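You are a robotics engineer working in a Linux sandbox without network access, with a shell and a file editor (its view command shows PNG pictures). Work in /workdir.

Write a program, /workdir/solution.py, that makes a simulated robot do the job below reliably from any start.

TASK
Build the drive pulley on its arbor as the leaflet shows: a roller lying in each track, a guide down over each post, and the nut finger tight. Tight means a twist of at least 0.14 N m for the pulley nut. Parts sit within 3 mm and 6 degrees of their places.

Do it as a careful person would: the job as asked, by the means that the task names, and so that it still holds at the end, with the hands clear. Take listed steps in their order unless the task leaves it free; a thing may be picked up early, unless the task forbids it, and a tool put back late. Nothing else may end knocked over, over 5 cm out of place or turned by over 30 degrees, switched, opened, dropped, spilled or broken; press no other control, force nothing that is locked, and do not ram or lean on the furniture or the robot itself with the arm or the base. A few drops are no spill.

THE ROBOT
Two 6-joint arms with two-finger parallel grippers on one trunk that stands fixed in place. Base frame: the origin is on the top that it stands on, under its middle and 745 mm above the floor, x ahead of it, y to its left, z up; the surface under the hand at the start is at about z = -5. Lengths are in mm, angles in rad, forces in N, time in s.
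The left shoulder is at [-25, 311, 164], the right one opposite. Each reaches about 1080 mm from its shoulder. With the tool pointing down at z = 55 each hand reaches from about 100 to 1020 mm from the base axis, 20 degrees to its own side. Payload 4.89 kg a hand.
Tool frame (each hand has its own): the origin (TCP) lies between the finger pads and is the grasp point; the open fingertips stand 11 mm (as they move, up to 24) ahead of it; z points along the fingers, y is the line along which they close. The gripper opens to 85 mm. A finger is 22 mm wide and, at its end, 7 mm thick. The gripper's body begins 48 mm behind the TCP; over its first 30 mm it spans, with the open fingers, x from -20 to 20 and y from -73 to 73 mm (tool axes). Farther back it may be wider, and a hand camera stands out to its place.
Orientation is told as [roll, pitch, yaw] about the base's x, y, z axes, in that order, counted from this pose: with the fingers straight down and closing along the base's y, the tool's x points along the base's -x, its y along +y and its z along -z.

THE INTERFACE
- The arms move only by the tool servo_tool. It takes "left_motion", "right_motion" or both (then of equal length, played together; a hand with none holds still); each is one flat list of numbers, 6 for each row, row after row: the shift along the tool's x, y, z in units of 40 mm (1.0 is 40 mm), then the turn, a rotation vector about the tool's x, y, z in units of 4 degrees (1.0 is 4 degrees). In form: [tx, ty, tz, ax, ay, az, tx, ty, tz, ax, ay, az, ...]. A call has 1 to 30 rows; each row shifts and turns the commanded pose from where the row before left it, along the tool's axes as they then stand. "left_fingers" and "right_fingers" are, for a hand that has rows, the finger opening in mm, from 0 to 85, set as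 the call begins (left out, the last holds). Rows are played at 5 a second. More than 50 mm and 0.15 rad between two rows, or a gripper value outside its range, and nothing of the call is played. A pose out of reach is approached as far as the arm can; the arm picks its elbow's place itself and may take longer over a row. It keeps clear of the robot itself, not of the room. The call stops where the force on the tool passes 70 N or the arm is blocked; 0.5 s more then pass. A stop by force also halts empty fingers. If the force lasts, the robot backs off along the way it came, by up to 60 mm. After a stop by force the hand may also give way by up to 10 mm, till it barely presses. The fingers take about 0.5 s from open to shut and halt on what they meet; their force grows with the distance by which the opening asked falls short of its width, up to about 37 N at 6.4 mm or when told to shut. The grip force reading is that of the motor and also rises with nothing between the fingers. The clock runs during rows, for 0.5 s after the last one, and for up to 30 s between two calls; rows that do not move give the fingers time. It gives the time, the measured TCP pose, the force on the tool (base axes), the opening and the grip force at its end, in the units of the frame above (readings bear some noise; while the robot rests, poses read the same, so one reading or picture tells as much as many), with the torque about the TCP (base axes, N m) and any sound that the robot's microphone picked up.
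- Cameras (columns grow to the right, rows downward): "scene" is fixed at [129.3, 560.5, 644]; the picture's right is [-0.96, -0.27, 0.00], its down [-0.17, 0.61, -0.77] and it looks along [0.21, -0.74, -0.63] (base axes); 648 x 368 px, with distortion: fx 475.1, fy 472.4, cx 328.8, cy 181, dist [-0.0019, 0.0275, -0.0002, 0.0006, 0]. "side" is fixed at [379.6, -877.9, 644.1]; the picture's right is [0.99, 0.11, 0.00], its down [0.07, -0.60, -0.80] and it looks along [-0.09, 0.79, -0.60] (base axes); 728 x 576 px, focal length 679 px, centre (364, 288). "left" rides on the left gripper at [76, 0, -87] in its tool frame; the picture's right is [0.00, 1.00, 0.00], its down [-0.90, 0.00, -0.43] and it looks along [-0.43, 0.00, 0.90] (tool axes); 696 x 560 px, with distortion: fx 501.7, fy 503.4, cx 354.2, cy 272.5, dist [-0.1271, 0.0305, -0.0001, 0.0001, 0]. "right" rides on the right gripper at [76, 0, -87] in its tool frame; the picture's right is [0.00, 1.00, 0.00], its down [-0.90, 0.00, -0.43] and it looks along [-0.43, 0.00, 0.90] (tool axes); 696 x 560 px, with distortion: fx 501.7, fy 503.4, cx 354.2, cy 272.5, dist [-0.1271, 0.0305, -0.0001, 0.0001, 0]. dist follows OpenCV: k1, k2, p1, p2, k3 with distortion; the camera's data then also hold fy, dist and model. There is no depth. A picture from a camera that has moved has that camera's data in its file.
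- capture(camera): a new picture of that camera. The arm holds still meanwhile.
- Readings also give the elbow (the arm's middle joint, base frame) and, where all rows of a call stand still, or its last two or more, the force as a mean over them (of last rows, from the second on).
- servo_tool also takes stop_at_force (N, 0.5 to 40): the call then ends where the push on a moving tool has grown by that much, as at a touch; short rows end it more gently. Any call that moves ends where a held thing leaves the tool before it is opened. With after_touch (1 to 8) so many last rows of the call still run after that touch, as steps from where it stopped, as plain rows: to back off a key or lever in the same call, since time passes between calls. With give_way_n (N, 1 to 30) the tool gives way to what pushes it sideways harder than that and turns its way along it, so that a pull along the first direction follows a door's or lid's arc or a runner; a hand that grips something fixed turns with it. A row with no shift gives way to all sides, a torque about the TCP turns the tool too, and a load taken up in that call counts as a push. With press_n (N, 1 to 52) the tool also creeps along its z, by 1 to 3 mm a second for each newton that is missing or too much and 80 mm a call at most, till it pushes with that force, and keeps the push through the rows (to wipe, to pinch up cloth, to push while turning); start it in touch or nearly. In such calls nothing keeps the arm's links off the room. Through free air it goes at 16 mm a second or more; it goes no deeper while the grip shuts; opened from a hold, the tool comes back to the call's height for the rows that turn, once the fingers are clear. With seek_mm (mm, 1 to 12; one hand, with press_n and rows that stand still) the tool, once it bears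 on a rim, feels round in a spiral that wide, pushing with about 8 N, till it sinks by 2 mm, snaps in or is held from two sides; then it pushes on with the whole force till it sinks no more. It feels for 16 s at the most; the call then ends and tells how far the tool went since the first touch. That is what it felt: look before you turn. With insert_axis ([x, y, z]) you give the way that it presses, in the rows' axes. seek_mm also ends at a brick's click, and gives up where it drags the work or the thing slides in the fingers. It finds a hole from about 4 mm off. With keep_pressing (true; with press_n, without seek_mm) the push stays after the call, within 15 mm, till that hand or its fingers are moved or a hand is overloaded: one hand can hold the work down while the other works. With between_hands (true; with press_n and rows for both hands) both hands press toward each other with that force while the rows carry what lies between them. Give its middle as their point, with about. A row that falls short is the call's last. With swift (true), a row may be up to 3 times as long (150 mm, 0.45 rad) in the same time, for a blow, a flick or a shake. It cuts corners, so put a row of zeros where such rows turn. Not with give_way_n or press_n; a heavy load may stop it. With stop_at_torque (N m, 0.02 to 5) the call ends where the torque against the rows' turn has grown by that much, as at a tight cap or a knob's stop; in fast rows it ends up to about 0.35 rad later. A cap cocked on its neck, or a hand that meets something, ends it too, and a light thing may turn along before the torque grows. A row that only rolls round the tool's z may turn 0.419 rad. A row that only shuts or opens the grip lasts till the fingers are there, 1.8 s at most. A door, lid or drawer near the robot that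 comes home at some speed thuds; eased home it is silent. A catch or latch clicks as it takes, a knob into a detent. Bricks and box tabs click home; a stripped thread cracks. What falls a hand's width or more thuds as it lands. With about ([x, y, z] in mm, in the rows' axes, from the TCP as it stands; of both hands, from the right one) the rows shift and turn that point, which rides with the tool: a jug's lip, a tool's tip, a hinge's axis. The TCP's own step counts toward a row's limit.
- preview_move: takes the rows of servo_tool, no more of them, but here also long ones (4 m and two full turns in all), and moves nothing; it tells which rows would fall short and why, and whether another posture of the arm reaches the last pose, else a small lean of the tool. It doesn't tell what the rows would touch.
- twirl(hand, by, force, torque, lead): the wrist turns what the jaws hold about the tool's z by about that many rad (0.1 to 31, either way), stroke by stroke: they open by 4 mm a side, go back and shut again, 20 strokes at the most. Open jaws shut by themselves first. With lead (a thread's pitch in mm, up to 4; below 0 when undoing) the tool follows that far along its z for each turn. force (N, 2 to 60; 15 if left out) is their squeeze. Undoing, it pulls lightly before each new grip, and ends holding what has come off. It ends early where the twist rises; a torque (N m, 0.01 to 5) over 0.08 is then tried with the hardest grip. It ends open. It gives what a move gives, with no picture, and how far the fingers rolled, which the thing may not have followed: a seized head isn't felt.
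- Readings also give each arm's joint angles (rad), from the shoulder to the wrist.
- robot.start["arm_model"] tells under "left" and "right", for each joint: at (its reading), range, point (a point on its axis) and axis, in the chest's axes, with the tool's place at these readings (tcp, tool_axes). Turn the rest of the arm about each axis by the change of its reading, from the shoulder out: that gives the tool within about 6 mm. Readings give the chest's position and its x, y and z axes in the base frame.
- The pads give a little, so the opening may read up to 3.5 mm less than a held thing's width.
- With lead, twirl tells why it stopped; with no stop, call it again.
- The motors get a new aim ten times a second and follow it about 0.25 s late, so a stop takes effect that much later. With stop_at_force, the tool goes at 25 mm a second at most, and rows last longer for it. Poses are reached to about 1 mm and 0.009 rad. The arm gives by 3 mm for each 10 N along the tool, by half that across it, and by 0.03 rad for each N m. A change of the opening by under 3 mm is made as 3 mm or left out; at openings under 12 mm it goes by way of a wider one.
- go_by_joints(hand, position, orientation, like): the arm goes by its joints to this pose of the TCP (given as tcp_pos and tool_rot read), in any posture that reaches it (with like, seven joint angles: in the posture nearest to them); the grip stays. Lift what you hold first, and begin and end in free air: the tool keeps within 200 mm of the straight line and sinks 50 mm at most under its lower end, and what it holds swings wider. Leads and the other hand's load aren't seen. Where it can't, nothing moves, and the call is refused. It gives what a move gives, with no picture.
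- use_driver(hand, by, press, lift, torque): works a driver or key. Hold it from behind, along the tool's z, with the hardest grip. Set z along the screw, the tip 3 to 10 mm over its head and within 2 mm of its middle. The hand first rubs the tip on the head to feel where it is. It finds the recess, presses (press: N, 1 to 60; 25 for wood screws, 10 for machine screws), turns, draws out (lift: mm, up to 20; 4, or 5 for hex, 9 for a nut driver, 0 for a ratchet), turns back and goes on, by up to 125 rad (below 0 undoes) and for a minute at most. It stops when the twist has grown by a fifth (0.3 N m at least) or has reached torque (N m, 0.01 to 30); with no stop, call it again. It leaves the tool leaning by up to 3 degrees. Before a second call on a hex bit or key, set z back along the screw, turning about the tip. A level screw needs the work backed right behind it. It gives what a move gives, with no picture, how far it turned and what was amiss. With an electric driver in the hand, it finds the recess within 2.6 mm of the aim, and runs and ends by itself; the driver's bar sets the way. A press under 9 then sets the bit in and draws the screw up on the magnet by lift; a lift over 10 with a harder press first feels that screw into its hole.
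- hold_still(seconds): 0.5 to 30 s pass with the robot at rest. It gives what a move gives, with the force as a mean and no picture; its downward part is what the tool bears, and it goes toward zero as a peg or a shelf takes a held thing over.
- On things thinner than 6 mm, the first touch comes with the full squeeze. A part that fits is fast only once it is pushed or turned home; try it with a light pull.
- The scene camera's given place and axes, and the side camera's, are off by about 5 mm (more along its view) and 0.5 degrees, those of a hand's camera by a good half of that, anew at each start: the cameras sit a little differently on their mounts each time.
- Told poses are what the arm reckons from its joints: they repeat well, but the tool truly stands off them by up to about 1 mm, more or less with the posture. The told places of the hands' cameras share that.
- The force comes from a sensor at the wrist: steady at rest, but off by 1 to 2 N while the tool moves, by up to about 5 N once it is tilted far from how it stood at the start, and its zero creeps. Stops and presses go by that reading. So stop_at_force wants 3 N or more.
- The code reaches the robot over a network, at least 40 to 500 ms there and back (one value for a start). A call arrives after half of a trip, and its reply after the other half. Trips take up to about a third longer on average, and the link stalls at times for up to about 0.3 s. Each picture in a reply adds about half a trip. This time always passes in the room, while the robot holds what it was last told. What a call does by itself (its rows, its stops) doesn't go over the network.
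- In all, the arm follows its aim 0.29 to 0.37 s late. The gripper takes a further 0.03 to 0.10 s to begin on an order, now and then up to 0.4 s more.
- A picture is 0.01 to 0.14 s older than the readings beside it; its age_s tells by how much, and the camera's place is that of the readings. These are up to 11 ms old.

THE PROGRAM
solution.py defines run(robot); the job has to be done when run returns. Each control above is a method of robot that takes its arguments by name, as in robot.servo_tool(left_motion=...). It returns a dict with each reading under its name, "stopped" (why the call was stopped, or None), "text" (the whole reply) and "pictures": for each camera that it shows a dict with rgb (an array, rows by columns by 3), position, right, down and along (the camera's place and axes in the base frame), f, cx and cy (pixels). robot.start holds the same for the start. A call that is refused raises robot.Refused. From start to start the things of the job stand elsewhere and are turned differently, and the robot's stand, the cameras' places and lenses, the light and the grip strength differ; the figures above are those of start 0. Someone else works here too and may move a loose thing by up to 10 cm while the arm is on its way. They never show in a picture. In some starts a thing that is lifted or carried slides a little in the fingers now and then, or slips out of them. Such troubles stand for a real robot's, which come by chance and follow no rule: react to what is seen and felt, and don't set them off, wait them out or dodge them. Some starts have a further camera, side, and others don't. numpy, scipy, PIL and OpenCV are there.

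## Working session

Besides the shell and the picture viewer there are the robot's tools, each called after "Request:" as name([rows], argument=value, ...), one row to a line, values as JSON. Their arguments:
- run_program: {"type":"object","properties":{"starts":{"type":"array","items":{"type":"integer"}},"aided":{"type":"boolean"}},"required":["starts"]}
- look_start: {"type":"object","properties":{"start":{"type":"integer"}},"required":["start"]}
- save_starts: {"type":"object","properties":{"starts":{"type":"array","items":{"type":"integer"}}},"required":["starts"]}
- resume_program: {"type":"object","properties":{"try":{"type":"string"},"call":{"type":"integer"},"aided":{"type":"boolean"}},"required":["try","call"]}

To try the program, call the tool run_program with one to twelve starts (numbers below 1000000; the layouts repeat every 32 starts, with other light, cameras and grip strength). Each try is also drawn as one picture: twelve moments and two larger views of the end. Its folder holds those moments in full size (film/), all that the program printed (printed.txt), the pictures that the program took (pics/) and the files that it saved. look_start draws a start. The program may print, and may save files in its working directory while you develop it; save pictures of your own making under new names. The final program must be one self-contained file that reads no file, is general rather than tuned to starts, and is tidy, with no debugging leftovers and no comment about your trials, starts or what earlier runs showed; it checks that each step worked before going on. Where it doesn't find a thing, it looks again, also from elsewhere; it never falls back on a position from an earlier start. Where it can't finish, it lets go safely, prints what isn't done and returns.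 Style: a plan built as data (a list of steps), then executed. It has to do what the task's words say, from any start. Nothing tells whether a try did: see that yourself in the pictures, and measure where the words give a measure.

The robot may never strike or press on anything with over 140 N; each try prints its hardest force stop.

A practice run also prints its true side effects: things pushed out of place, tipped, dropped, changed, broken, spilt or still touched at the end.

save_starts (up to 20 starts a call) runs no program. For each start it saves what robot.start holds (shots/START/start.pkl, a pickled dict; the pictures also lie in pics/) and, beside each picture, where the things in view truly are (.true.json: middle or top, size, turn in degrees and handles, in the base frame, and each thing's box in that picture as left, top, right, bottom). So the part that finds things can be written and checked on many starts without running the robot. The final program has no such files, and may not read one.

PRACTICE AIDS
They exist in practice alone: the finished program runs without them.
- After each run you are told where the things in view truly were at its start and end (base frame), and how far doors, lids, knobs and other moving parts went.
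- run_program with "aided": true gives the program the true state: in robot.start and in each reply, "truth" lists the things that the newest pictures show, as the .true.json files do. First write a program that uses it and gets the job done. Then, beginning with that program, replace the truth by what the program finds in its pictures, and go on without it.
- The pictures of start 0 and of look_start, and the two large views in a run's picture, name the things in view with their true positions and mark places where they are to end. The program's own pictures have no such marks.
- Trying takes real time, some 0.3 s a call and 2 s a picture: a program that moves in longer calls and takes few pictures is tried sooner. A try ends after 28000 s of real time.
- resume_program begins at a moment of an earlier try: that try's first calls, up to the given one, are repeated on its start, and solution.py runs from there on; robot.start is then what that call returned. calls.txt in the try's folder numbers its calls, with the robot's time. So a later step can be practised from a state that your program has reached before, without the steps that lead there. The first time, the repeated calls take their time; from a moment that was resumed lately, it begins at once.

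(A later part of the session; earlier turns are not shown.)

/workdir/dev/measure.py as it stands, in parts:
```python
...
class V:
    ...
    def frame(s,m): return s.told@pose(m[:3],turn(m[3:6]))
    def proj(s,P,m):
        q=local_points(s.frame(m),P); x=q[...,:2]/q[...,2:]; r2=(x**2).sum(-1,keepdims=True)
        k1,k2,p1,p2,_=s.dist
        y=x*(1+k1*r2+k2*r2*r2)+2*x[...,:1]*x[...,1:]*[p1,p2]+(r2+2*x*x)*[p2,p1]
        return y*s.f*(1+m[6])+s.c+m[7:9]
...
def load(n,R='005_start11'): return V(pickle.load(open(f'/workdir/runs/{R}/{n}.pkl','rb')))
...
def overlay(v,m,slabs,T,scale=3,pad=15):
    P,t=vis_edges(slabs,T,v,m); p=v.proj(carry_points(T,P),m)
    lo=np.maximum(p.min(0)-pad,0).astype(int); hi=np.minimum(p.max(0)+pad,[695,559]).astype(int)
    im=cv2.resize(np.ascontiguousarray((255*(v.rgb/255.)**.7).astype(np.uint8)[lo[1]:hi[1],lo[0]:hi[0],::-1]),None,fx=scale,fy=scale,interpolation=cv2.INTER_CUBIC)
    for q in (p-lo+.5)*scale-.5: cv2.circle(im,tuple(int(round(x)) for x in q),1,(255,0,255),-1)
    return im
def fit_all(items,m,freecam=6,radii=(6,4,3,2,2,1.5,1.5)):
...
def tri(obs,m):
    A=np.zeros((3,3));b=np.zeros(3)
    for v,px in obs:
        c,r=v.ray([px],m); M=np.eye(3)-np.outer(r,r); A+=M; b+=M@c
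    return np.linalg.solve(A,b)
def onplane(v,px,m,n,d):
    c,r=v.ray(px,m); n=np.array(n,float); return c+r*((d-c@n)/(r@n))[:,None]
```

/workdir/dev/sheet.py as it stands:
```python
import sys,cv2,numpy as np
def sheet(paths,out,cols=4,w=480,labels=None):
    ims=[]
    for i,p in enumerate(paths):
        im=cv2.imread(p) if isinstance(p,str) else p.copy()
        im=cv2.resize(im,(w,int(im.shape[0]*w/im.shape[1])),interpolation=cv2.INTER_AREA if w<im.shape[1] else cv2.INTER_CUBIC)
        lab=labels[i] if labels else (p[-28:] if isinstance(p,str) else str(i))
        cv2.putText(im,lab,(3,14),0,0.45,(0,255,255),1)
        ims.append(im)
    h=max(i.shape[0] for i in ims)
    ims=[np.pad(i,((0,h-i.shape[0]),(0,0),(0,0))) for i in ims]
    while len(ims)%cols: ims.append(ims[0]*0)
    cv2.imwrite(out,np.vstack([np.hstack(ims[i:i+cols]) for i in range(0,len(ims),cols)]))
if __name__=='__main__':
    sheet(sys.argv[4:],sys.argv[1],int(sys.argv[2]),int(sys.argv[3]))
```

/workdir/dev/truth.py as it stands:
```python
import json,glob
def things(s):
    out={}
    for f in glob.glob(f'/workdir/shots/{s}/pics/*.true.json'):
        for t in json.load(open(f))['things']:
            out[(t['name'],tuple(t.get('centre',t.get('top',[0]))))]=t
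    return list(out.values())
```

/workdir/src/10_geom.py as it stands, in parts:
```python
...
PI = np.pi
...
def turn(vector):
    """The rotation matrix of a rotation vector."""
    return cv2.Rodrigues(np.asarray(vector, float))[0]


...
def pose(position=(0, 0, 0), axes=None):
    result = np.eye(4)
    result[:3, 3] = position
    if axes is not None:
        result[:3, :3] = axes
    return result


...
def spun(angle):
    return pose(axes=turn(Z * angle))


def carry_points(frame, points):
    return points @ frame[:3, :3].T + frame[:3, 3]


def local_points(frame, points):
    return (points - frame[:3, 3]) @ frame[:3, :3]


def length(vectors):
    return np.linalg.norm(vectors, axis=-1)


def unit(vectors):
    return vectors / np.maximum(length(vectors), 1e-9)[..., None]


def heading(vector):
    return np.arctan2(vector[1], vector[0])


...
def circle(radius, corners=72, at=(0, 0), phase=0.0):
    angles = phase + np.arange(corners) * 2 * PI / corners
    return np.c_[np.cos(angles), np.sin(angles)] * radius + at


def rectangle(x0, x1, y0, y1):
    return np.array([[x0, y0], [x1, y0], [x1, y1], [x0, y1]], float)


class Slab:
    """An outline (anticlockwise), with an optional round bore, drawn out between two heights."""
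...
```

View /workdir/view/a.png

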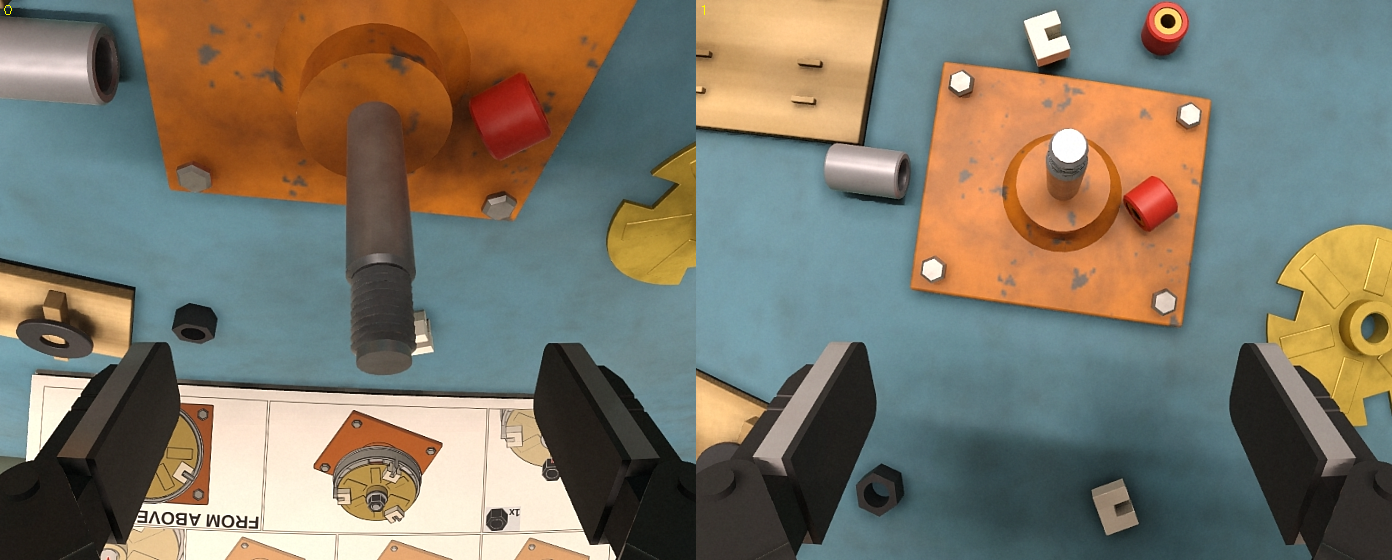

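```bash
cd /workdir/dev; python3 - <<'E'
from measure import *
np.set_printoptions(suppress=True,precision=1,linewidth=150)
m=np.load('mL.npy')
a0,a1,a2=[load(f'arbor{i}') for i in range(3)]
tip=tri([(a1,(384,361)),(a2,(1069-696,145))],m); print('tip',tip)
print(tri([(a1,(515,220)),(a2,(1182-696,326))],m),tri([(a1,(170,189)),(a2,(912-696,289))],m))
c=onplane(a2,np.array([(946,62),(1211,99),(1182,326),(912,289)])-[696,0],m,Z,4); print(c,length(c-np.roll(c,1,0)),c.mean(0),np.degrees(heading(c[1]-c[0])))
print('bolt',tri([(a1,(498,207)),(a2,(1165-696,302))],m))
s=510/620
def P(px,ox,oy): return (np.array(px,float)-[ox,oy])*s+[100,60]
def prof(v,px,c):
    n=v.frame(m)[:3,3]-np.r_[c,0]; n[2]=0; n=unit(n); q=onplane(v,px,m,n,n[:2]@c); return np.c_[length(q[:,:2]-c),q[:,2]+4]
print(prof(a0,P([(752,965),(797,967),(748,955),(803,955),(750,880),(747,872),(812,872),(760,668),(819,670),(703,660),(877,665),(707,600),(678,560),(911,580)],620,510),tip[:2]))
h0,h1,h2,h3,h7=[load(f'half{i}') for i in (0,1,2,3,7)]
print('half',prof(h0,P([(235,256),(384,258),(253,258)],0,0),np.array([454,238.])))
print('half',prof(h1,P([(858,255),(1008,255),(884,256),(981,256)],620,0),np.array([454,238.])))
print('plate',prof(load('plate0'),P([(257,745),(369,748),(282,749),(342,750),(259,710)],0,510),np.array([363,72.])))
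def arbor(a=65,b=55,t=8,rc=20,hc=28,rs=7.4,hs=72,rt=5.9,ht=92): return [Slab(rectangle(-a,a,-b,b),0,t),Slab(circle(rc),14,hc,rims=(0,1)),Slab(circle(rs),hc,hs,rims=(0,1)),Slab(circle(rt),ht-1.5,ht,rims=(0,1))]
def plate_outline(R,w,r):
    a=np.arcsin(w/R); arc=np.linspace(a,2*PI/3-a,24); seg=np.vstack([[[r,-w],[r,w]],np.c_[np.cos(arc),np.sin(arc)]*R])
    return np.vstack([seg@turn(Z*k*2*PI/3)[:2,:2].T for k in range(3)])
def plate(R=51,w=8,r=37,t=2.5,rh=13.5,hh=12.5,rb=7.8): return [Slab(plate_outline(R,w,r),0,t,bore=rb),Slab(circle(rh),t,hh,bore=rb,rims=(0,1))]
def half(R0=56,h0=5,R=53,Ri=50,h=24,rh=16.5,hh=25,rb=11.3,p0=42,p1=54,pw=2.5,ph=42):
    return [Slab(circle(R0),0,h0),Slab(circle(R),h0,h,bore=Ri,rims=(0,1)),Slab(circle(rh),14,hh,bore=rb,rims=(0,1))]+[Slab(rectangle(p0,p1,-pw,pw),h,ph,frame=spun(k*2*PI/3),rims=(0,1)) for k in range(3)]
def U(x0,x1,w,s,sw): return np.array([[x0,-w],[x1,-w],[x1,-sw],[s,-sw],[s,sw],[x1,sw],[x1,w],[x0,w]])
def guide(a=7.9,w=10,s=0,sw=2.9,h0=8,f0=-5,fw=7.5): return [Slab(U(-a,a,w,s,sw),h0,17),Slab(U(f0,a,fw,s,sw),1.5,h0,rims=(1,0))]
import inspect
D=lambda f:{k:float(v.default) for k,v in inspect.signature(f).parameters.items()}
items=[[arbor,D(arbor),np.r_[tip[:2],-4,heading(c[1]-c[0])],[a0,a1,a2]],
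[plate,D(plate),np.r_[363,72,-4,np.radians(104+30)],[load(f'plate{i}') for i in range(4)]],
[half,D(half),np.r_[454,238,-4,np.radians(144+30)],[load(f'half{i}') for i in range(8)]],
[guide,D(guide),np.r_[250,150,-4,np.radians(96)],[load(f'guide{i}') for i in (0,2,3,4)]]]
items[0][1]['ht']=tip[2]+4
m=fit_all(items,m,radii=(8,6,5,4,3,2,2,1.5,1.5))
np.save('mL2.npy',m)
from sheet import sheet
sheet([overlay(it[3][k],m,it[0](**it[1]),pose(it[2][:3],turn(Z*it[2][3])),scale=3 if it[0]is guide else 1.5) for it,ks in zip(items,[(0,2),(0,1),(1,7),(0,1)]) for k in ks],'../view/a.png',4,470)
E
```

```text
tip [298.8 -80.   92.4]
[361.6 -22.7   3.2] [ 344.5 -151.4    2.8]
[[ 236.2 -135.6    4. ]
 [ 253.4   -8.5    4. ]
 [ 361.6  -23.     4. ]
 [ 344.5 -150.6    4. ]] [109.4 128.3 109.1 128.7] [298.9 -79.4   4. ] 82.29999975153284
bolt [350.1 -32.4   7.2]
[[ 4.3 97.2]
 [ 5.1 97.6]
 [ 5.3 95.1]
 [ 6.3 95.1]
 [ 5.6 79.4]
 [ 6.3 77.7]
 [ 7.6 77.3]
 [ 6.5 31.3]
 [ 7.1 30.6]
 [19.4 30.5]
 [20.8 28. ]
 [20.  15.5]
 [27.8  5.8]
 [28.8  4.1]]
half [[17.7 26.5]
 [17.3 27. ]
 [13.5 27. ]]
half [[17.8 26.1]
 [17.5 26.2]
 [11.7 26.4]
 [11.1 26.5]]
plate [[13.3 11. ]
 [13.5 11.7]
 [ 7.3 12.1]
 [ 7.  12.3]
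 [13.2  1.4]]
rms 0.2563807917799565 [-1.6  2.2  3.6 -0.   0.  -0.   0.   0.   0. ]
arbor [298.3 -80.1  -3.    1.4] {'a': 65.68, 'b': 55.58, 't': 6.41, 'rc': 20.36, 'hc': 29.06, 'rs': 7.11, 'hs': 71.25, 'rt': 5.08, 'ht': 96.49}
plate [362.7  71.8  -1.8   2.3] {'R': 51.96, 'w': 7.95, 'r': 36.62, 't': 0.18, 'rh': 13.51, 'hh': 9.95, 'rb': 7.45}
half [453.9 237.7   0.4   3. ] {'R0': 57.81, 'h0': 2.95, 'R': 54.5, 'Ri': 52.94, 'h': 20.36, 'rh': 17.85, 'hh': 22.77, 'rb': 11.66, 'p0': 43.04, 'p1': 56.72, 'pw': 2.49, 'ph': 36.9}
guide [250.  149.6  -4.2   1.7] {'a': 8.3, 'w': 10.36, 's': -0.38, 'sw': 3.11, 'h0': 8.45, 'f0': -5.1, 'fw': 7.41}
```

View /workdir/view/a.png

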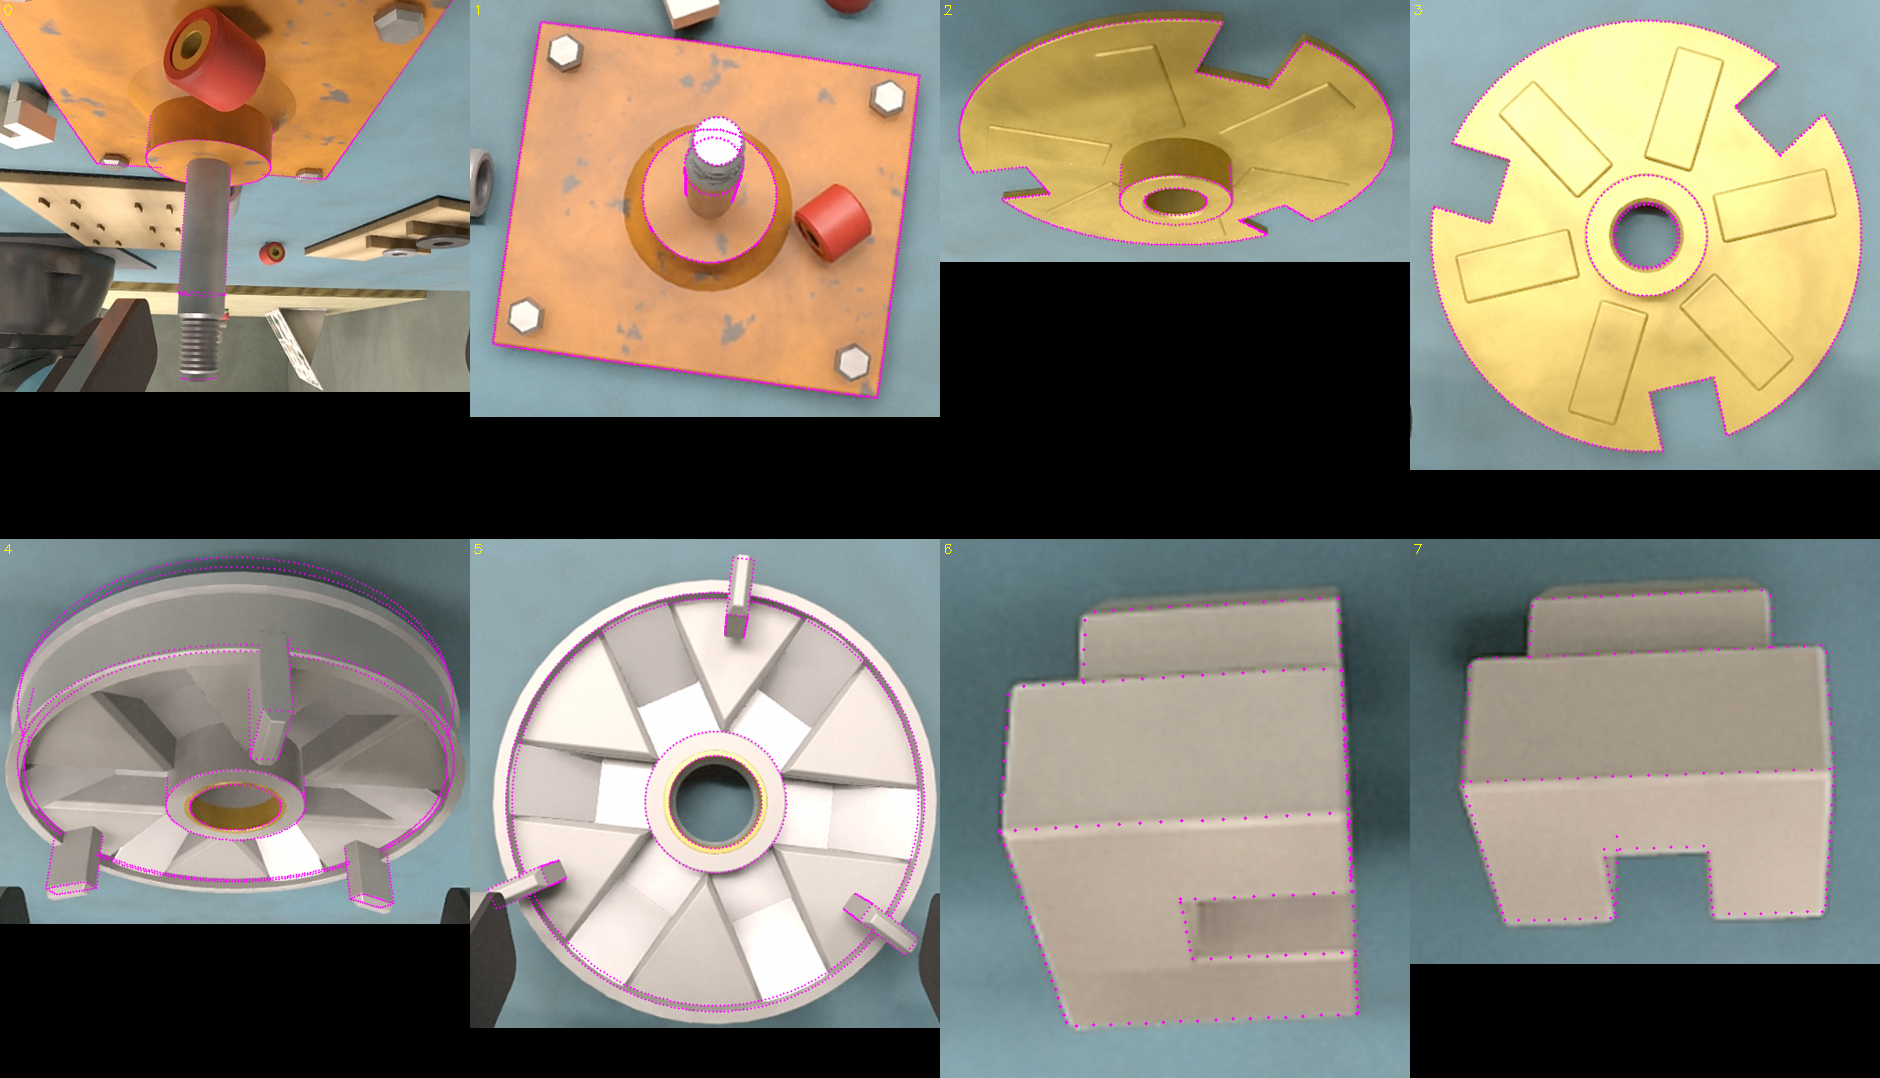

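```bash
cd /workdir/dev; cat > m2.py <<'E'
from measure import *
np.set_printoptions(suppress=True,precision=4,linewidth=150)
m=np.load('mL.npy')
a0,a1,a2=[load(f'arbor{i}') for i in range(3)]
def arbor(rc=20,hc=30,rs=7.,hs=78,rt=5.,ht=97): return [Slab(rectangle(-65,65,-55,55),0,8),Slab(circle(rc),14,hc,rims=(0,1)),Slab(circle(rs),hc,hs,rims=(0,1)),Slab(circle(rt),ht-1.5,ht,rims=(0,1))]
def plate_outline(R,w,r):
    a=np.arcsin(w/R); arc=np.linspace(a,2*PI/3-a,24); seg=np.vstack([[[r,-w],[r,w]],np.c_[np.cos(arc),np.sin(arc)]*R])
    return np.vstack([seg@turn(Z*k*2*PI/3)[:2,:2].T for k in range(3)])
def plate(w=8,r=36,rh=13.3,hh=12.5,rb=7.4): return [Slab(plate_outline(51,w,r),0,2.5,bore=rb),Slab(circle(rh),2.5,hh,bore=rb,rims=(0,1))]
def half(h0=4,R=56,Ri=53,h=24,rh=17.5,hh=27,rb=11.4,p0=42,p1=56,pw=2.5,ph=41.5):
    return [Slab(circle(57),0,h0),Slab(circle(R),h0,h,bore=Ri,rims=(0,1)),Slab(circle(rh),14,hh,bore=rb,rims=(0,1))]+[Slab(rectangle(p0,p1,-pw,pw),h,ph,frame=spun(k*2*PI/3),rims=(0,1)) for k in range(3)]
def U(x0,x1,w,s,sw): return np.array([[x0,-w],[x1,-w],[x1,-sw],[s,-sw],[s,sw],[x1,sw],[x1,w],[x0,w]])
def guide(a=7.9,w=10,s=0,sw=2.9,h0=8,f0=-5,fw=7.5): return [Slab(U(-a,a,w,s,sw),h0,17),Slab(U(f0,a,fw,s,sw),1.5,h0,rims=(1,0))]
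import inspect
D=lambda f:{k:float(v.default) for k,v in inspect.signature(f).parameters.items()}
items=[[arbor,D(arbor),np.r_[298.5,-80,-4.3,np.radians(82.3)],[a0,a1,a2]],
[plate,D(plate),np.r_[363,72,-4.3,np.radians(104+30)],[load(f'plate{i}') for i in range(4)]],
[half,D(half),np.r_[454,238,-4.3,np.radians(144+30)],[load(f'half{i}') for i in range(8)]],
[guide,D(guide),np.r_[250,150,-4.3,np.radians(96)],[load(f'guide{i}') for i in (0,2,3,4)]]]
m=fit_all(items,m,radii=(4,3,3,2,2,1.5,1.5))
np.save('mL2.npy',m)
np.set_printoptions(precision=1)
T=pose(items[2][2][:3],turn(Z*items[2][2][3]))
s=510/620
def P(px,ox,oy): return (np.array(px,float)-[ox,oy])*s+[100,60]
h1=load('half1');h7=load('half7');h2=load('half2')
# rectified vertical plane through a track wall, in half coordinates
def rect(v,T,o,u,w,ur,wr,k=10):
    a,b=np.meshgrid(np.arange(*ur,1/k),np.arange(*wr,1/k)[::-1])
    p=v.proj(carry_points(T,o+a[...,None]*u+b[...,None]*w),m).astype(np.float32)
    im=cv2.remap(np.ascontiguousarray(v.rgb[:,:,::-1]),p,None,cv2.INTER_CUBIC)
    for x in range(-100,150,5):
        if ur[0]<x<ur[1]:
            for y in range(-200,150,5):
                if wr[0]<y<wr[1]: cv2.circle(im,(int((x-ur[0])*k),int((wr[1]-y)*k)),1,(0,255,255),-1)
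            if x%(10 if k>4 else 20)==0: cv2.putText(im,str(x),(int((x-ur[0])*k)-8,im.shape[0]-3),0,.4,(0,255,255))
    for y in range(-200,150,10):
        if wr[0]<y<wr[1]: cv2.putText(im,str(y),(0,int((wr[1]-y)*k)+4),0,.4,(0,255,255))
    return im
ims=[rect(h1,T,-X*9,Y,Z,(0,62),(-3,45))]
g=load('gripA'); G=pose(g.d['reading']['right_tcp_pos']); ims.append(rect(g,G,0*X,X,Z,(-120,80),(-30,170),3))
g=load('grip20'); G=pose(g.d['reading']['right_tcp_pos']); ims.append(rect(g,G,11*Y,X,Z,(-20,80),(-30,70),6))
ims.append(rect(a0,pose(items[0][2][:3]),0*X,np.array([np.sin(1.5),np.cos(1.5),0]),Z,(-20,20),(62,102),15))
from sheet import sheet
sheet(ims,'../view/a.png',4,490)
E
python3 m2.py
```

```text
rms 0.26474296018825855 [-1.6061  2.1786  6.1246 -0.0072  0.0015 -0.0014  0.      0.      0.    ]
arbor [298.81 -80.14  -4.51   1.43] {'rc': 20.07, 'hc': 30.99, 'rs': 7.0, 'hs': 78.09, 'rt': 5.0, 'ht': 97.29}
plate [362.69  71.84  -3.73   2.33] {'w': 7.87, 'r': 35.95, 'rh': 13.29, 'hh': 11.95, 'rb': 7.37}
half [453.93 237.78  -4.06   3.03] {'h0': 4.39, 'R': 56.37, 'Ri': 53.14, 'h': 23.99, 'rh': 17.55, 'hh': 27.23, 'rb': 11.45, 'p0': 42.33, 'p1': 55.85, 'pw': 2.45, 'ph': 41.07}
guide [249.96 149.6   -4.21   1.66] {'a': 8.06, 'w': 10.11, 's': -0.41, 'sw': 3.03, 'h0': 8.69, 'f0': -4.4, 'fw': 7.07}
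```

View /workdir/view/a.png

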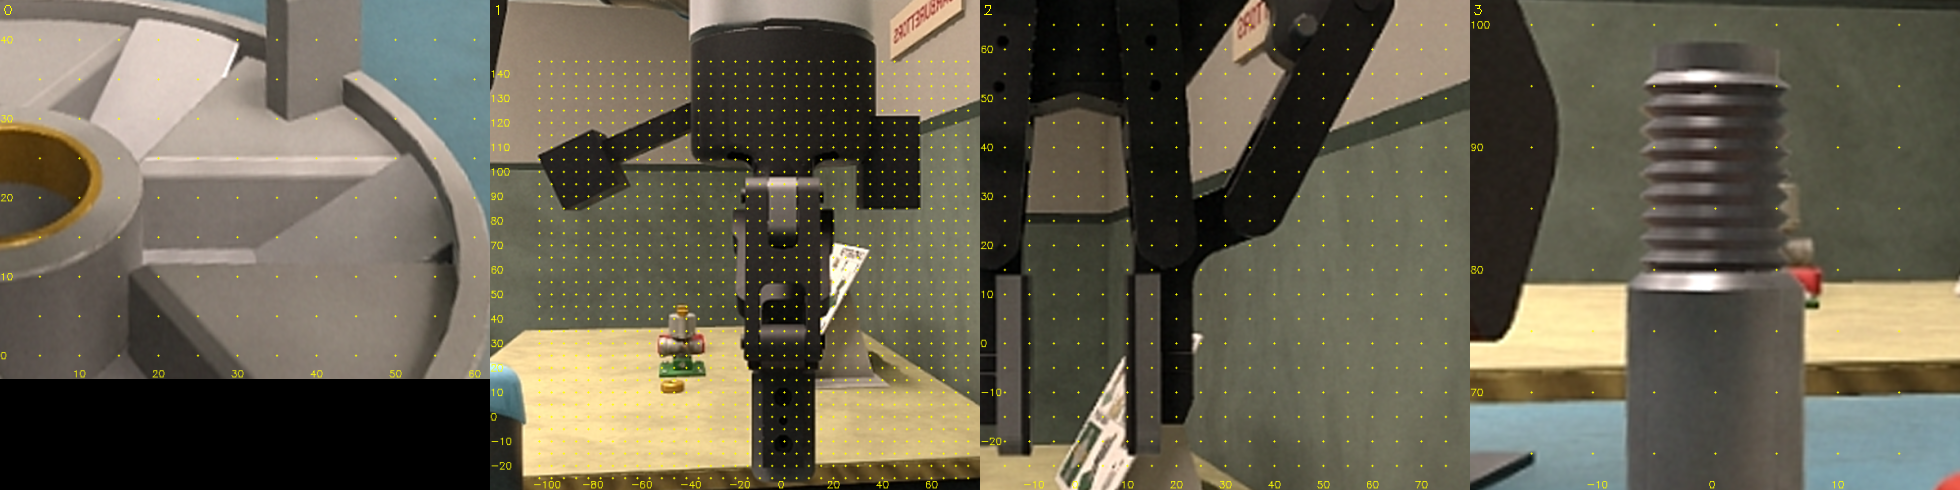

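```bash
cd /workdir
cd dev; python3 - <<'E'
from measure import *
from sheet import sheet
np.set_printoptions(suppress=True,precision=1,linewidth=150)
m=np.load('mL2.npy')
T=pose([453.93,237.78,-4.2],turn(Z*3.034))
def wedge(w,h): 
    o=np.array([[2*w,0],[2*w+30*.866,-15],[2*w+30*.866,15]])
    return [Slab(o,13.5,h,frame=spun(k*PI/3)) for k in range(6)]
ims=[overlay(load(n),m,wedge(9.2,22),T,scale=3) for n in('half2','half7')]
sheet(ims,'../view/a.png',2,800)
ims=[]
for s,c in ((12,'scene'),(11,'scene'),(7,'side'),(30,'side'),(9,'scene'),(13,'scene')):
    v=V(pickle.load(open(f'/workdir/shots/{s}/start.pkl','rb'))['pictures'][c]); im=v.rgb[:,:,::-1].copy(); z=np.zeros(9)
    for h in (0,50,100):
        cv2.polylines(im,[v.proj(np.c_[circle(50),np.full(72,h)],z).astype(np.int32)],True,(0,255,255))
    for h in range(0,700,100):
        p=v.proj(np.array([0,0,h]),z).astype(int); cv2.circle(im,tuple(map(int,p)),3,(255,0,255),-1)
    ims.append(im)
sheet(ims,'../view/b.png',3,560)
E
```

```text
(no output)
```

View /workdir/view/a.png

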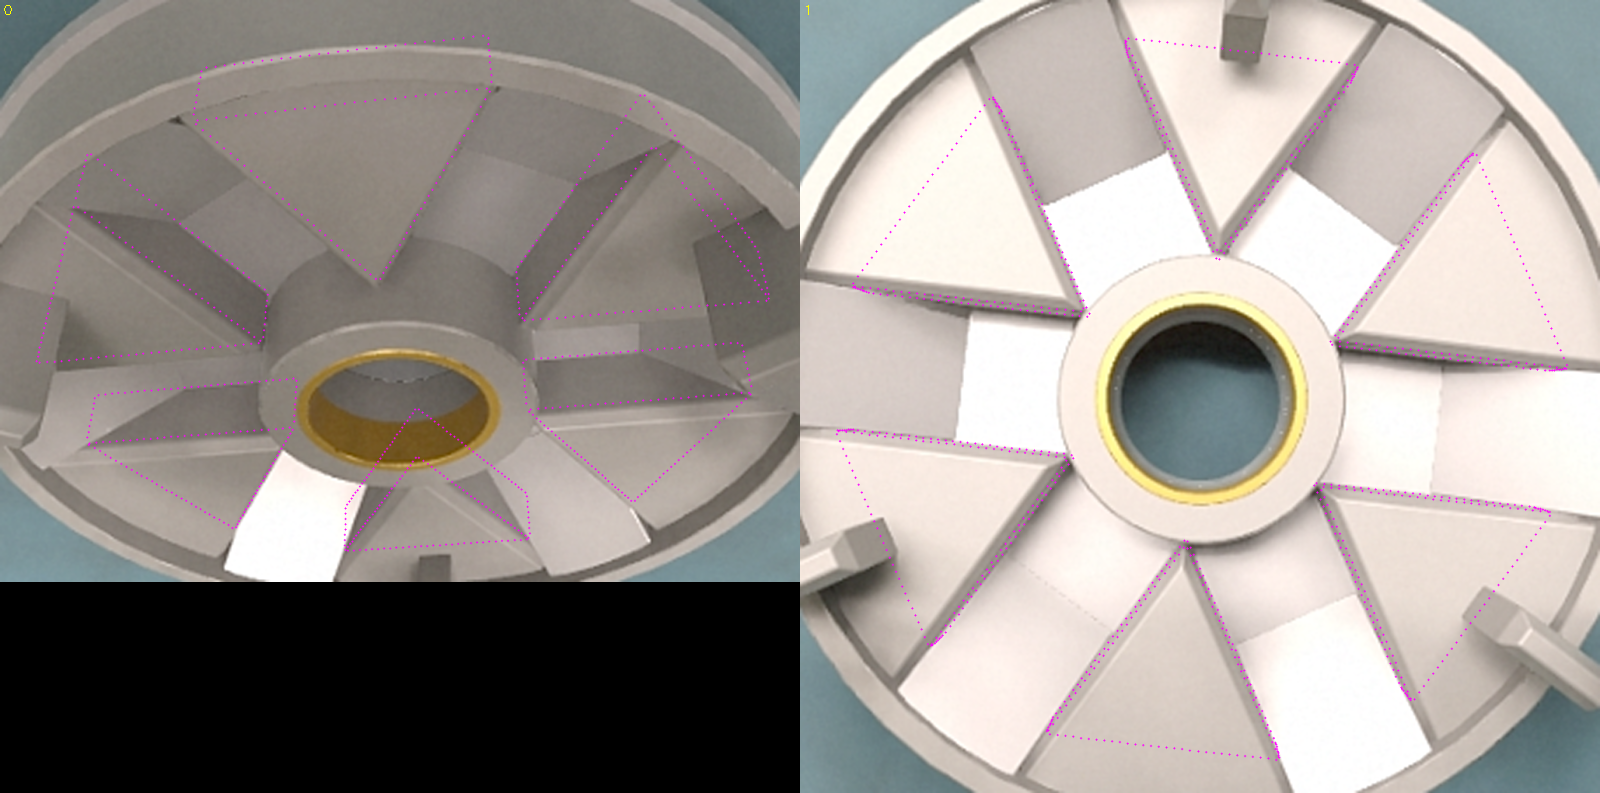

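View /workdir/view/b.png

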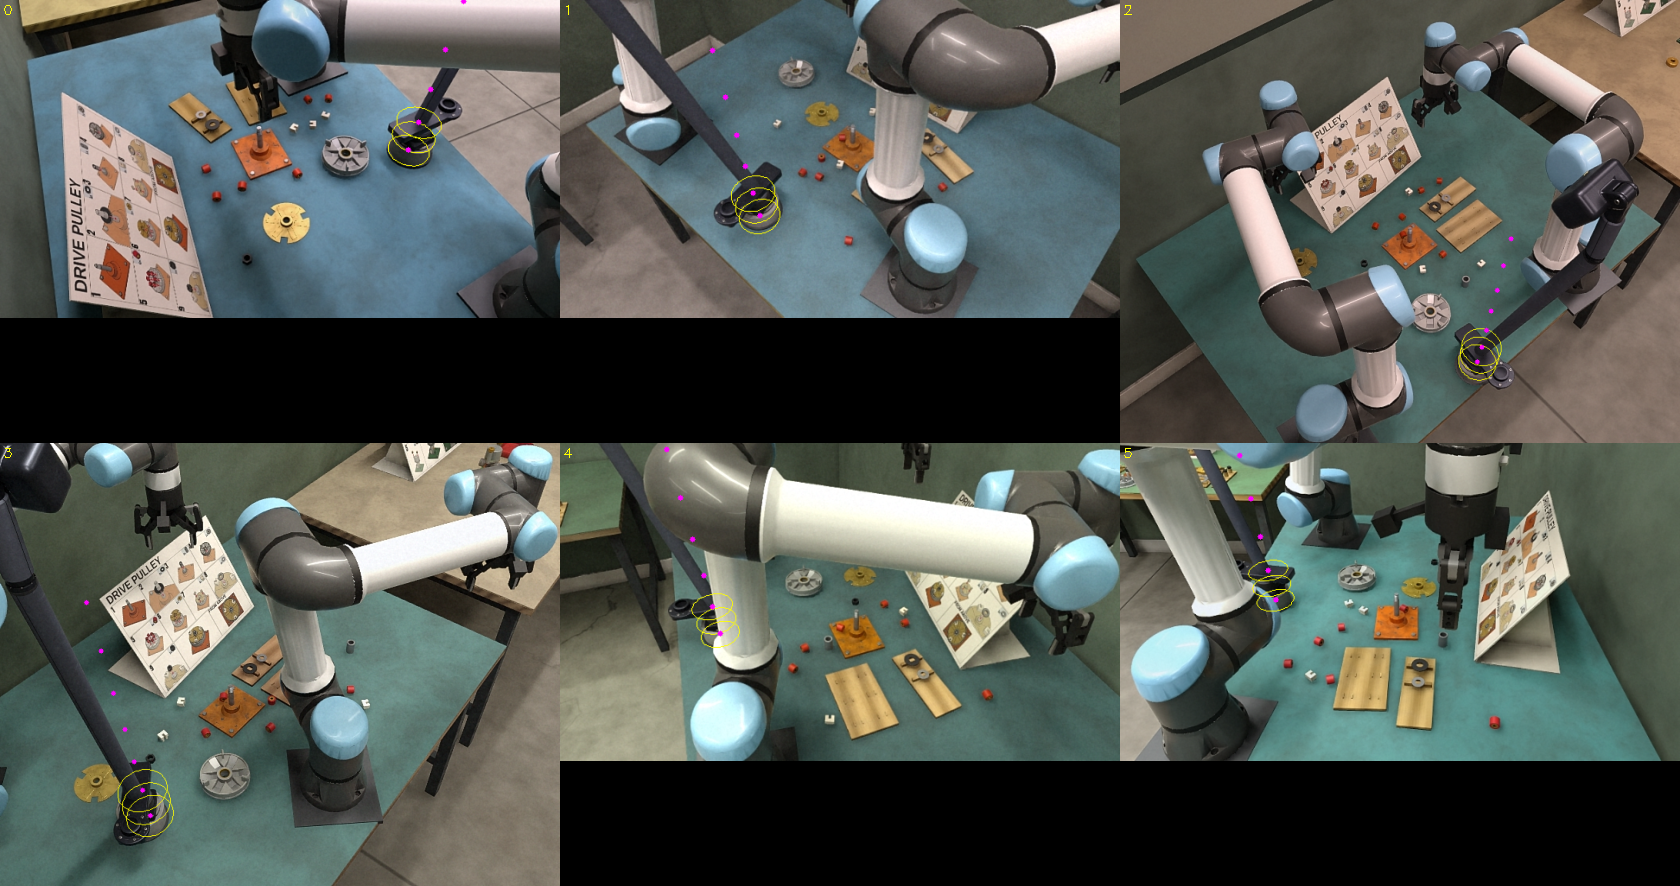

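Request:
save_starts(starts=[33,65,97,32,43,52,57,100011])

```text
shots/33: start.pkl, pics/000_scene.true.json, pics/000_right.true.json, pics/000_left.true.json, pics/000_side.true.json
shots/65: start.pkl, pics/000_scene.true.json, pics/000_right.true.json, pics/000_left.true.json, pics/000_side.true.json
shots/97: start.pkl, pics/000_scene.true.json, pics/000_right.true.json, pics/000_left.true.json, pics/000_side.true.json
shots/32: start.pkl, pics/000_scene.true.json, pics/000_right.true.json, pics/000_left.true.json, pics/000_side.true.json
shots/43: start.pkl, pics/000_scene.true.json, pics/000_right.true.json, pics/000_left.true.json, pics/000_side.true.json
shots/52: start.pkl, pics/000_scene.true.json, pics/000_right.true.json, pics/000_left.true.json, pics/000_side.true.json
shots/57: start.pkl, pics/000_scene.true.json, pics/000_right.true.json, pics/000_left.true.json, pics/000_side.true.json
shots/100011: start.pkl, pics/000_scene.true.json, pics/000_right.true.json, pics/000_left.true.json, pics/000_side.true.json
```

```bash
cd /workdir/dev; python3 -c "
from truth import *
import pickle
for s in [33,65,97,32,43,52,57,100011]:
    T=things(s); d=pickle.load(open(f'../shots/{s}/start.pkl','rb'))
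    print(s,s%32,d['chest axes'][0],d['left_tcp_pos'],list(d['pictures']),' '.join(f\"{t['name'].split()[-1][:4]}({t['centre'][0]:.0f},{t['centre'][1]:.0f},{t['foot_top_z'][0]:.0f}{'T%d'%t['tilt'] if t['tilt'] else ''})\" for t in sorted(T,key=lambda t:t['name'])[-7:]))
"
```

```text
33 1 [0.9991, -0.0001, 0.0424] [321.4, 285.4, 183.0] ['scene', 'right', 'left', 'side'] weig(141,-131,740) weig(405,-21,740) weig(249,-287,748) weig(215,-133,740) weig(99,-179,740) weig(139,19,740) bush(441,-348,740)
65 1 [1.0, -0.0002, 0.0] [516.9, 218.3, 361.0] ['scene', 'right', 'left', 'side'] weig(138,-82,-9) weig(402,29,-9) weig(246,-237,-1) weig(212,-83,-9) weig(96,-129,-9) weig(135,68,-9) bush(438,-298,-9)
97 1 [0.9991, -0.0001, 0.0424] [321.6, 285.6, 183.2] ['scene', 'right', 'left', 'side'] weig(141,-131,740) weig(405,-21,740) weig(249,-287,748) weig(215,-133,740) weig(99,-179,740) weig(139,19,740) bush(441,-348,740)
32 0 [1.0, 0.0, 0.0] [388.5, -11.2, 380.4] ['scene', 'right', 'left', 'side'] weig(228,0,-2) weig(232,-102,6) weig(93,-258,-2) weig(193,-95,-2) weig(414,-107,-2) weig(220,-317,6) bush(321,-115,6)
43 11 [1.0, 0.0001, 0.0] [474.2, 1.7, 282.6] ['scene', 'right', 'left', 'side'] weig(150,-19,-1) weig(50,-232,-1) weig(314,-349,-1) weig(220,-31,-1T90) weig(306,-41,7) weig(164,-64,-1) bush(289,-171,-6T90)
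52 20 [1.0, 0.0001, 0.0] [385.0, -51.2, 349.0] ['scene', 'right', 'left', 'side'] weig(215,-173,-10) weig(398,-284,-10) weig(126,-328,-10) weig(232,-277,-10T90) weig(205,-233,-10) weig(321,-556,-10) bush(264,-391,-13T64)
57 25 [1.0, 0.0, 0.0] [472.0, -50.0, 274.5] ['scene', 'right', 'left', 'side'] weig(404,-477,-5) weig(325,-252,-8T31) weig(537,-330,0T159) weig(411,-139,3) weig(289,-137,-5T90) weig(364,-351,-5) bush(373,-93,-5)
100011 11 [1.0, 0.0001, 0.0] [558.7, 49.4, 341.4] ['scene', 'right', 'left', 'side'] weig(150,-19,-8) weig(50,-232,-8) weig(314,-349,-8) weig(220,-31,-8T90) weig(306,-41,0) weig(164,-64,-8) bush(289,-171,-12T90)
```

```bash
cd /workdir/dev; python3 - <<'E'
from measure import *
from truth import things
np.set_printoptions(suppress=True,precision=0,linewidth=150)
z=np.zeros(9)
def G(s,c): return V(pickle.load(open(f'/workdir/shots/{s}/start.pkl','rb'))['pictures'][c])
def LF(s):
    t=[t for t in things(s) if t['name']=='leaflet'][0]; return pose(t['centre'][:2]+[0],turn(Z*np.radians(t['yaw']+90))),t['yaw']+90
print([(s,LF(s)[1]) for s in range(32) if s not in(1,4,7)])
k=648/560
v=G(11,'scene'); T,_=LF(11)
print('wall foot',local_points(T,onplane(v,(np.array([(562,104),(712,46),(730,58)])-[560,0])*k,z,Z,-745)))
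print('table',local_points(T,onplane(v,(np.array([(588,128),(783,24),(822,316),(1119,205)])-[560,0])*k,z,Z,-4)))
k2=728/560
v=G(28,'side'); T,_=LF(28)
print('table',local_points(T,onplane(v,(np.array([(604,527),(1080,553),(562,680)])-[560,443])*k2,z,Z,-9)))
v=G(13,'scene')
print('mast',onplane(v,(np.array([(1255,565),(1208,460),(1294,573),(1243,568)])-[1120,443])*k,z,Y,0))
v=G(9,'scene')
print('mast',onplane(v,(np.array([(612,445),(680,555),(668,608)])-[560,443])*k,z,Y,0))
v=G(7,'side')
print('mast',onplane(v,(np.array([(1590,265),(1620,190),(1560,200),(1462,330)])-[1120,0])*k2,z,Y,0))
v=G(30,'side')
print('baseplate',onplane(v,(np.array([(288,752),(296,826),(381,822)])-[0,443])*k2,z,Z,0))
T,_=LF(0)
vs=[load('snap%03d'%i,'004_start0') for i in (8,9,12,13)]
f=lambda x,y:(695-x*696/660,559-y*696/660)
print('leaflet',local_points(T,onplane(vs[1],[f(142,1005-531)],z,Z,-5)),local_points(T,onplane(vs[3],[f(1817-1320,1004-531)],z,Z,-5)),local_points(T,onplane(vs[0],[f(400,126)],z,Z,260)))
E
```

```text
[(0, -19.0), (2, 12.0), (3, 38.0), (5, 8.0), (6, 15.0), (8, 36.0), (9, 1.0), (10, -7.0), (11, -7.0), (12, -9.0), (13, -1.0), (14, 10.0), (15, -3.0), (16, -8.0), (17, 12.0), (18, -2.0), (19, -11.0), (20, -7.0), (21, 37.0), (22, -14.0), (23, -3.0), (24, 8.0), (25, 59.0), (26, 5.0), (27, -1.0), (28, -1.0), (29, 4.0), (30, 55.0), (31, 0.0)]
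wall foot [[-638. 1814. -745.]
 [ 236. 1619. -745.]
 [ 233. 1439. -745.]]
table [[-767.  631.   -4.]
 [ -24.  586.   -4.]
 [-720. -259.   -4.]
 [ -20. -632.   -4.]]
table [[ 171.  667.   -9.]
 [ 181. -620.   -9.]
 [-273.  650.   -9.]]
mast [[-35.   0. 112.]
 [-80.   0. 386.]
 [ 72.   0. 100.]
 [-73.   0.  98.]]
mast [[ -91.    0.  513.]
 [ -37.    0.  263.]
 [-104.    0.  113.]]
mast [[-161.    0.  724.]
 [-152.    0.  906.]
 [ -71.    0.  796.]
 [  76.    0.   67.]]
baseplate [[ 143. -311.    0.]
 [ -50. -312.    0.]
 [ -54. -494.    0.]]
leaflet [[-100.  216.   -5.]] [[ -98. -210.   -5.]] [[ 55.  90. 260.]]
```

```bash
cd /workdir/dev; python3 - <<'E'
from measure import *
from truth import things
from sheet import sheet
z=np.zeros(9)
def G(s,c): return V(pickle.load(open(f'/workdir/shots/{s}/start.pkl','rb'))['pictures'][c])
ims=[]
S=(25,30,3,8,21,0,22,11)
for s in S:
    x,y=np.meshgrid(np.arange(1200,-500,-5.),np.arange(1000,-1100,-5.),indexing='ij'); P=np.stack([x,y,0*x],-1)
    out=np.zeros(x.shape+(3,),np.uint8); best=np.full(x.shape,-999.)
    for c in ('scene','side','left','right'):
        v=G(s,c); q=local_points(v.frame(z),P); p=v.proj(P,z).astype(np.float32); p[(q[...,2]<50)|(length(q[...,:2])>1.3*q[...,2])]=-9
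        im=cv2.remap(v.rgb,p,None,cv2.INTER_LINEAR); f=im.astype(float); sc=np.where(f.sum(-1)>0,(f[...,1]+f[...,2]-2*f[...,0])/(f.sum(-1)+30),-999); k=sc>best; out[k]=im[k]; best[k]=sc[k]
    out=out[:,:,::-1].copy(); px=lambda p:(np.c_[(1000-p[:,1])/5,(1200-p[:,0])/5]).astype(np.int32)
    t=[t for t in things(s) if t['name']=='leaflet'][0]; T=pose(t['centre'][:2]+[0],turn(Z*np.radians(t['yaw']+90)))
    for r in (rectangle(-97,97,-210,210),rectangle(-625,175,-650,650)): cv2.polylines(out,[px(carry_points(T,np.c_[r,np.zeros(4)]))],True,(0,255,255))
    for c in ((60,420),(60,-420),(0,0)): cv2.polylines(out,[px(circle(60,at=c))],True,(255,0,255))
    ims.append(out)
sheet(ims,'../view/a.png',4,420,[str(s) for s in S])
E
```

```text
(no output)
```

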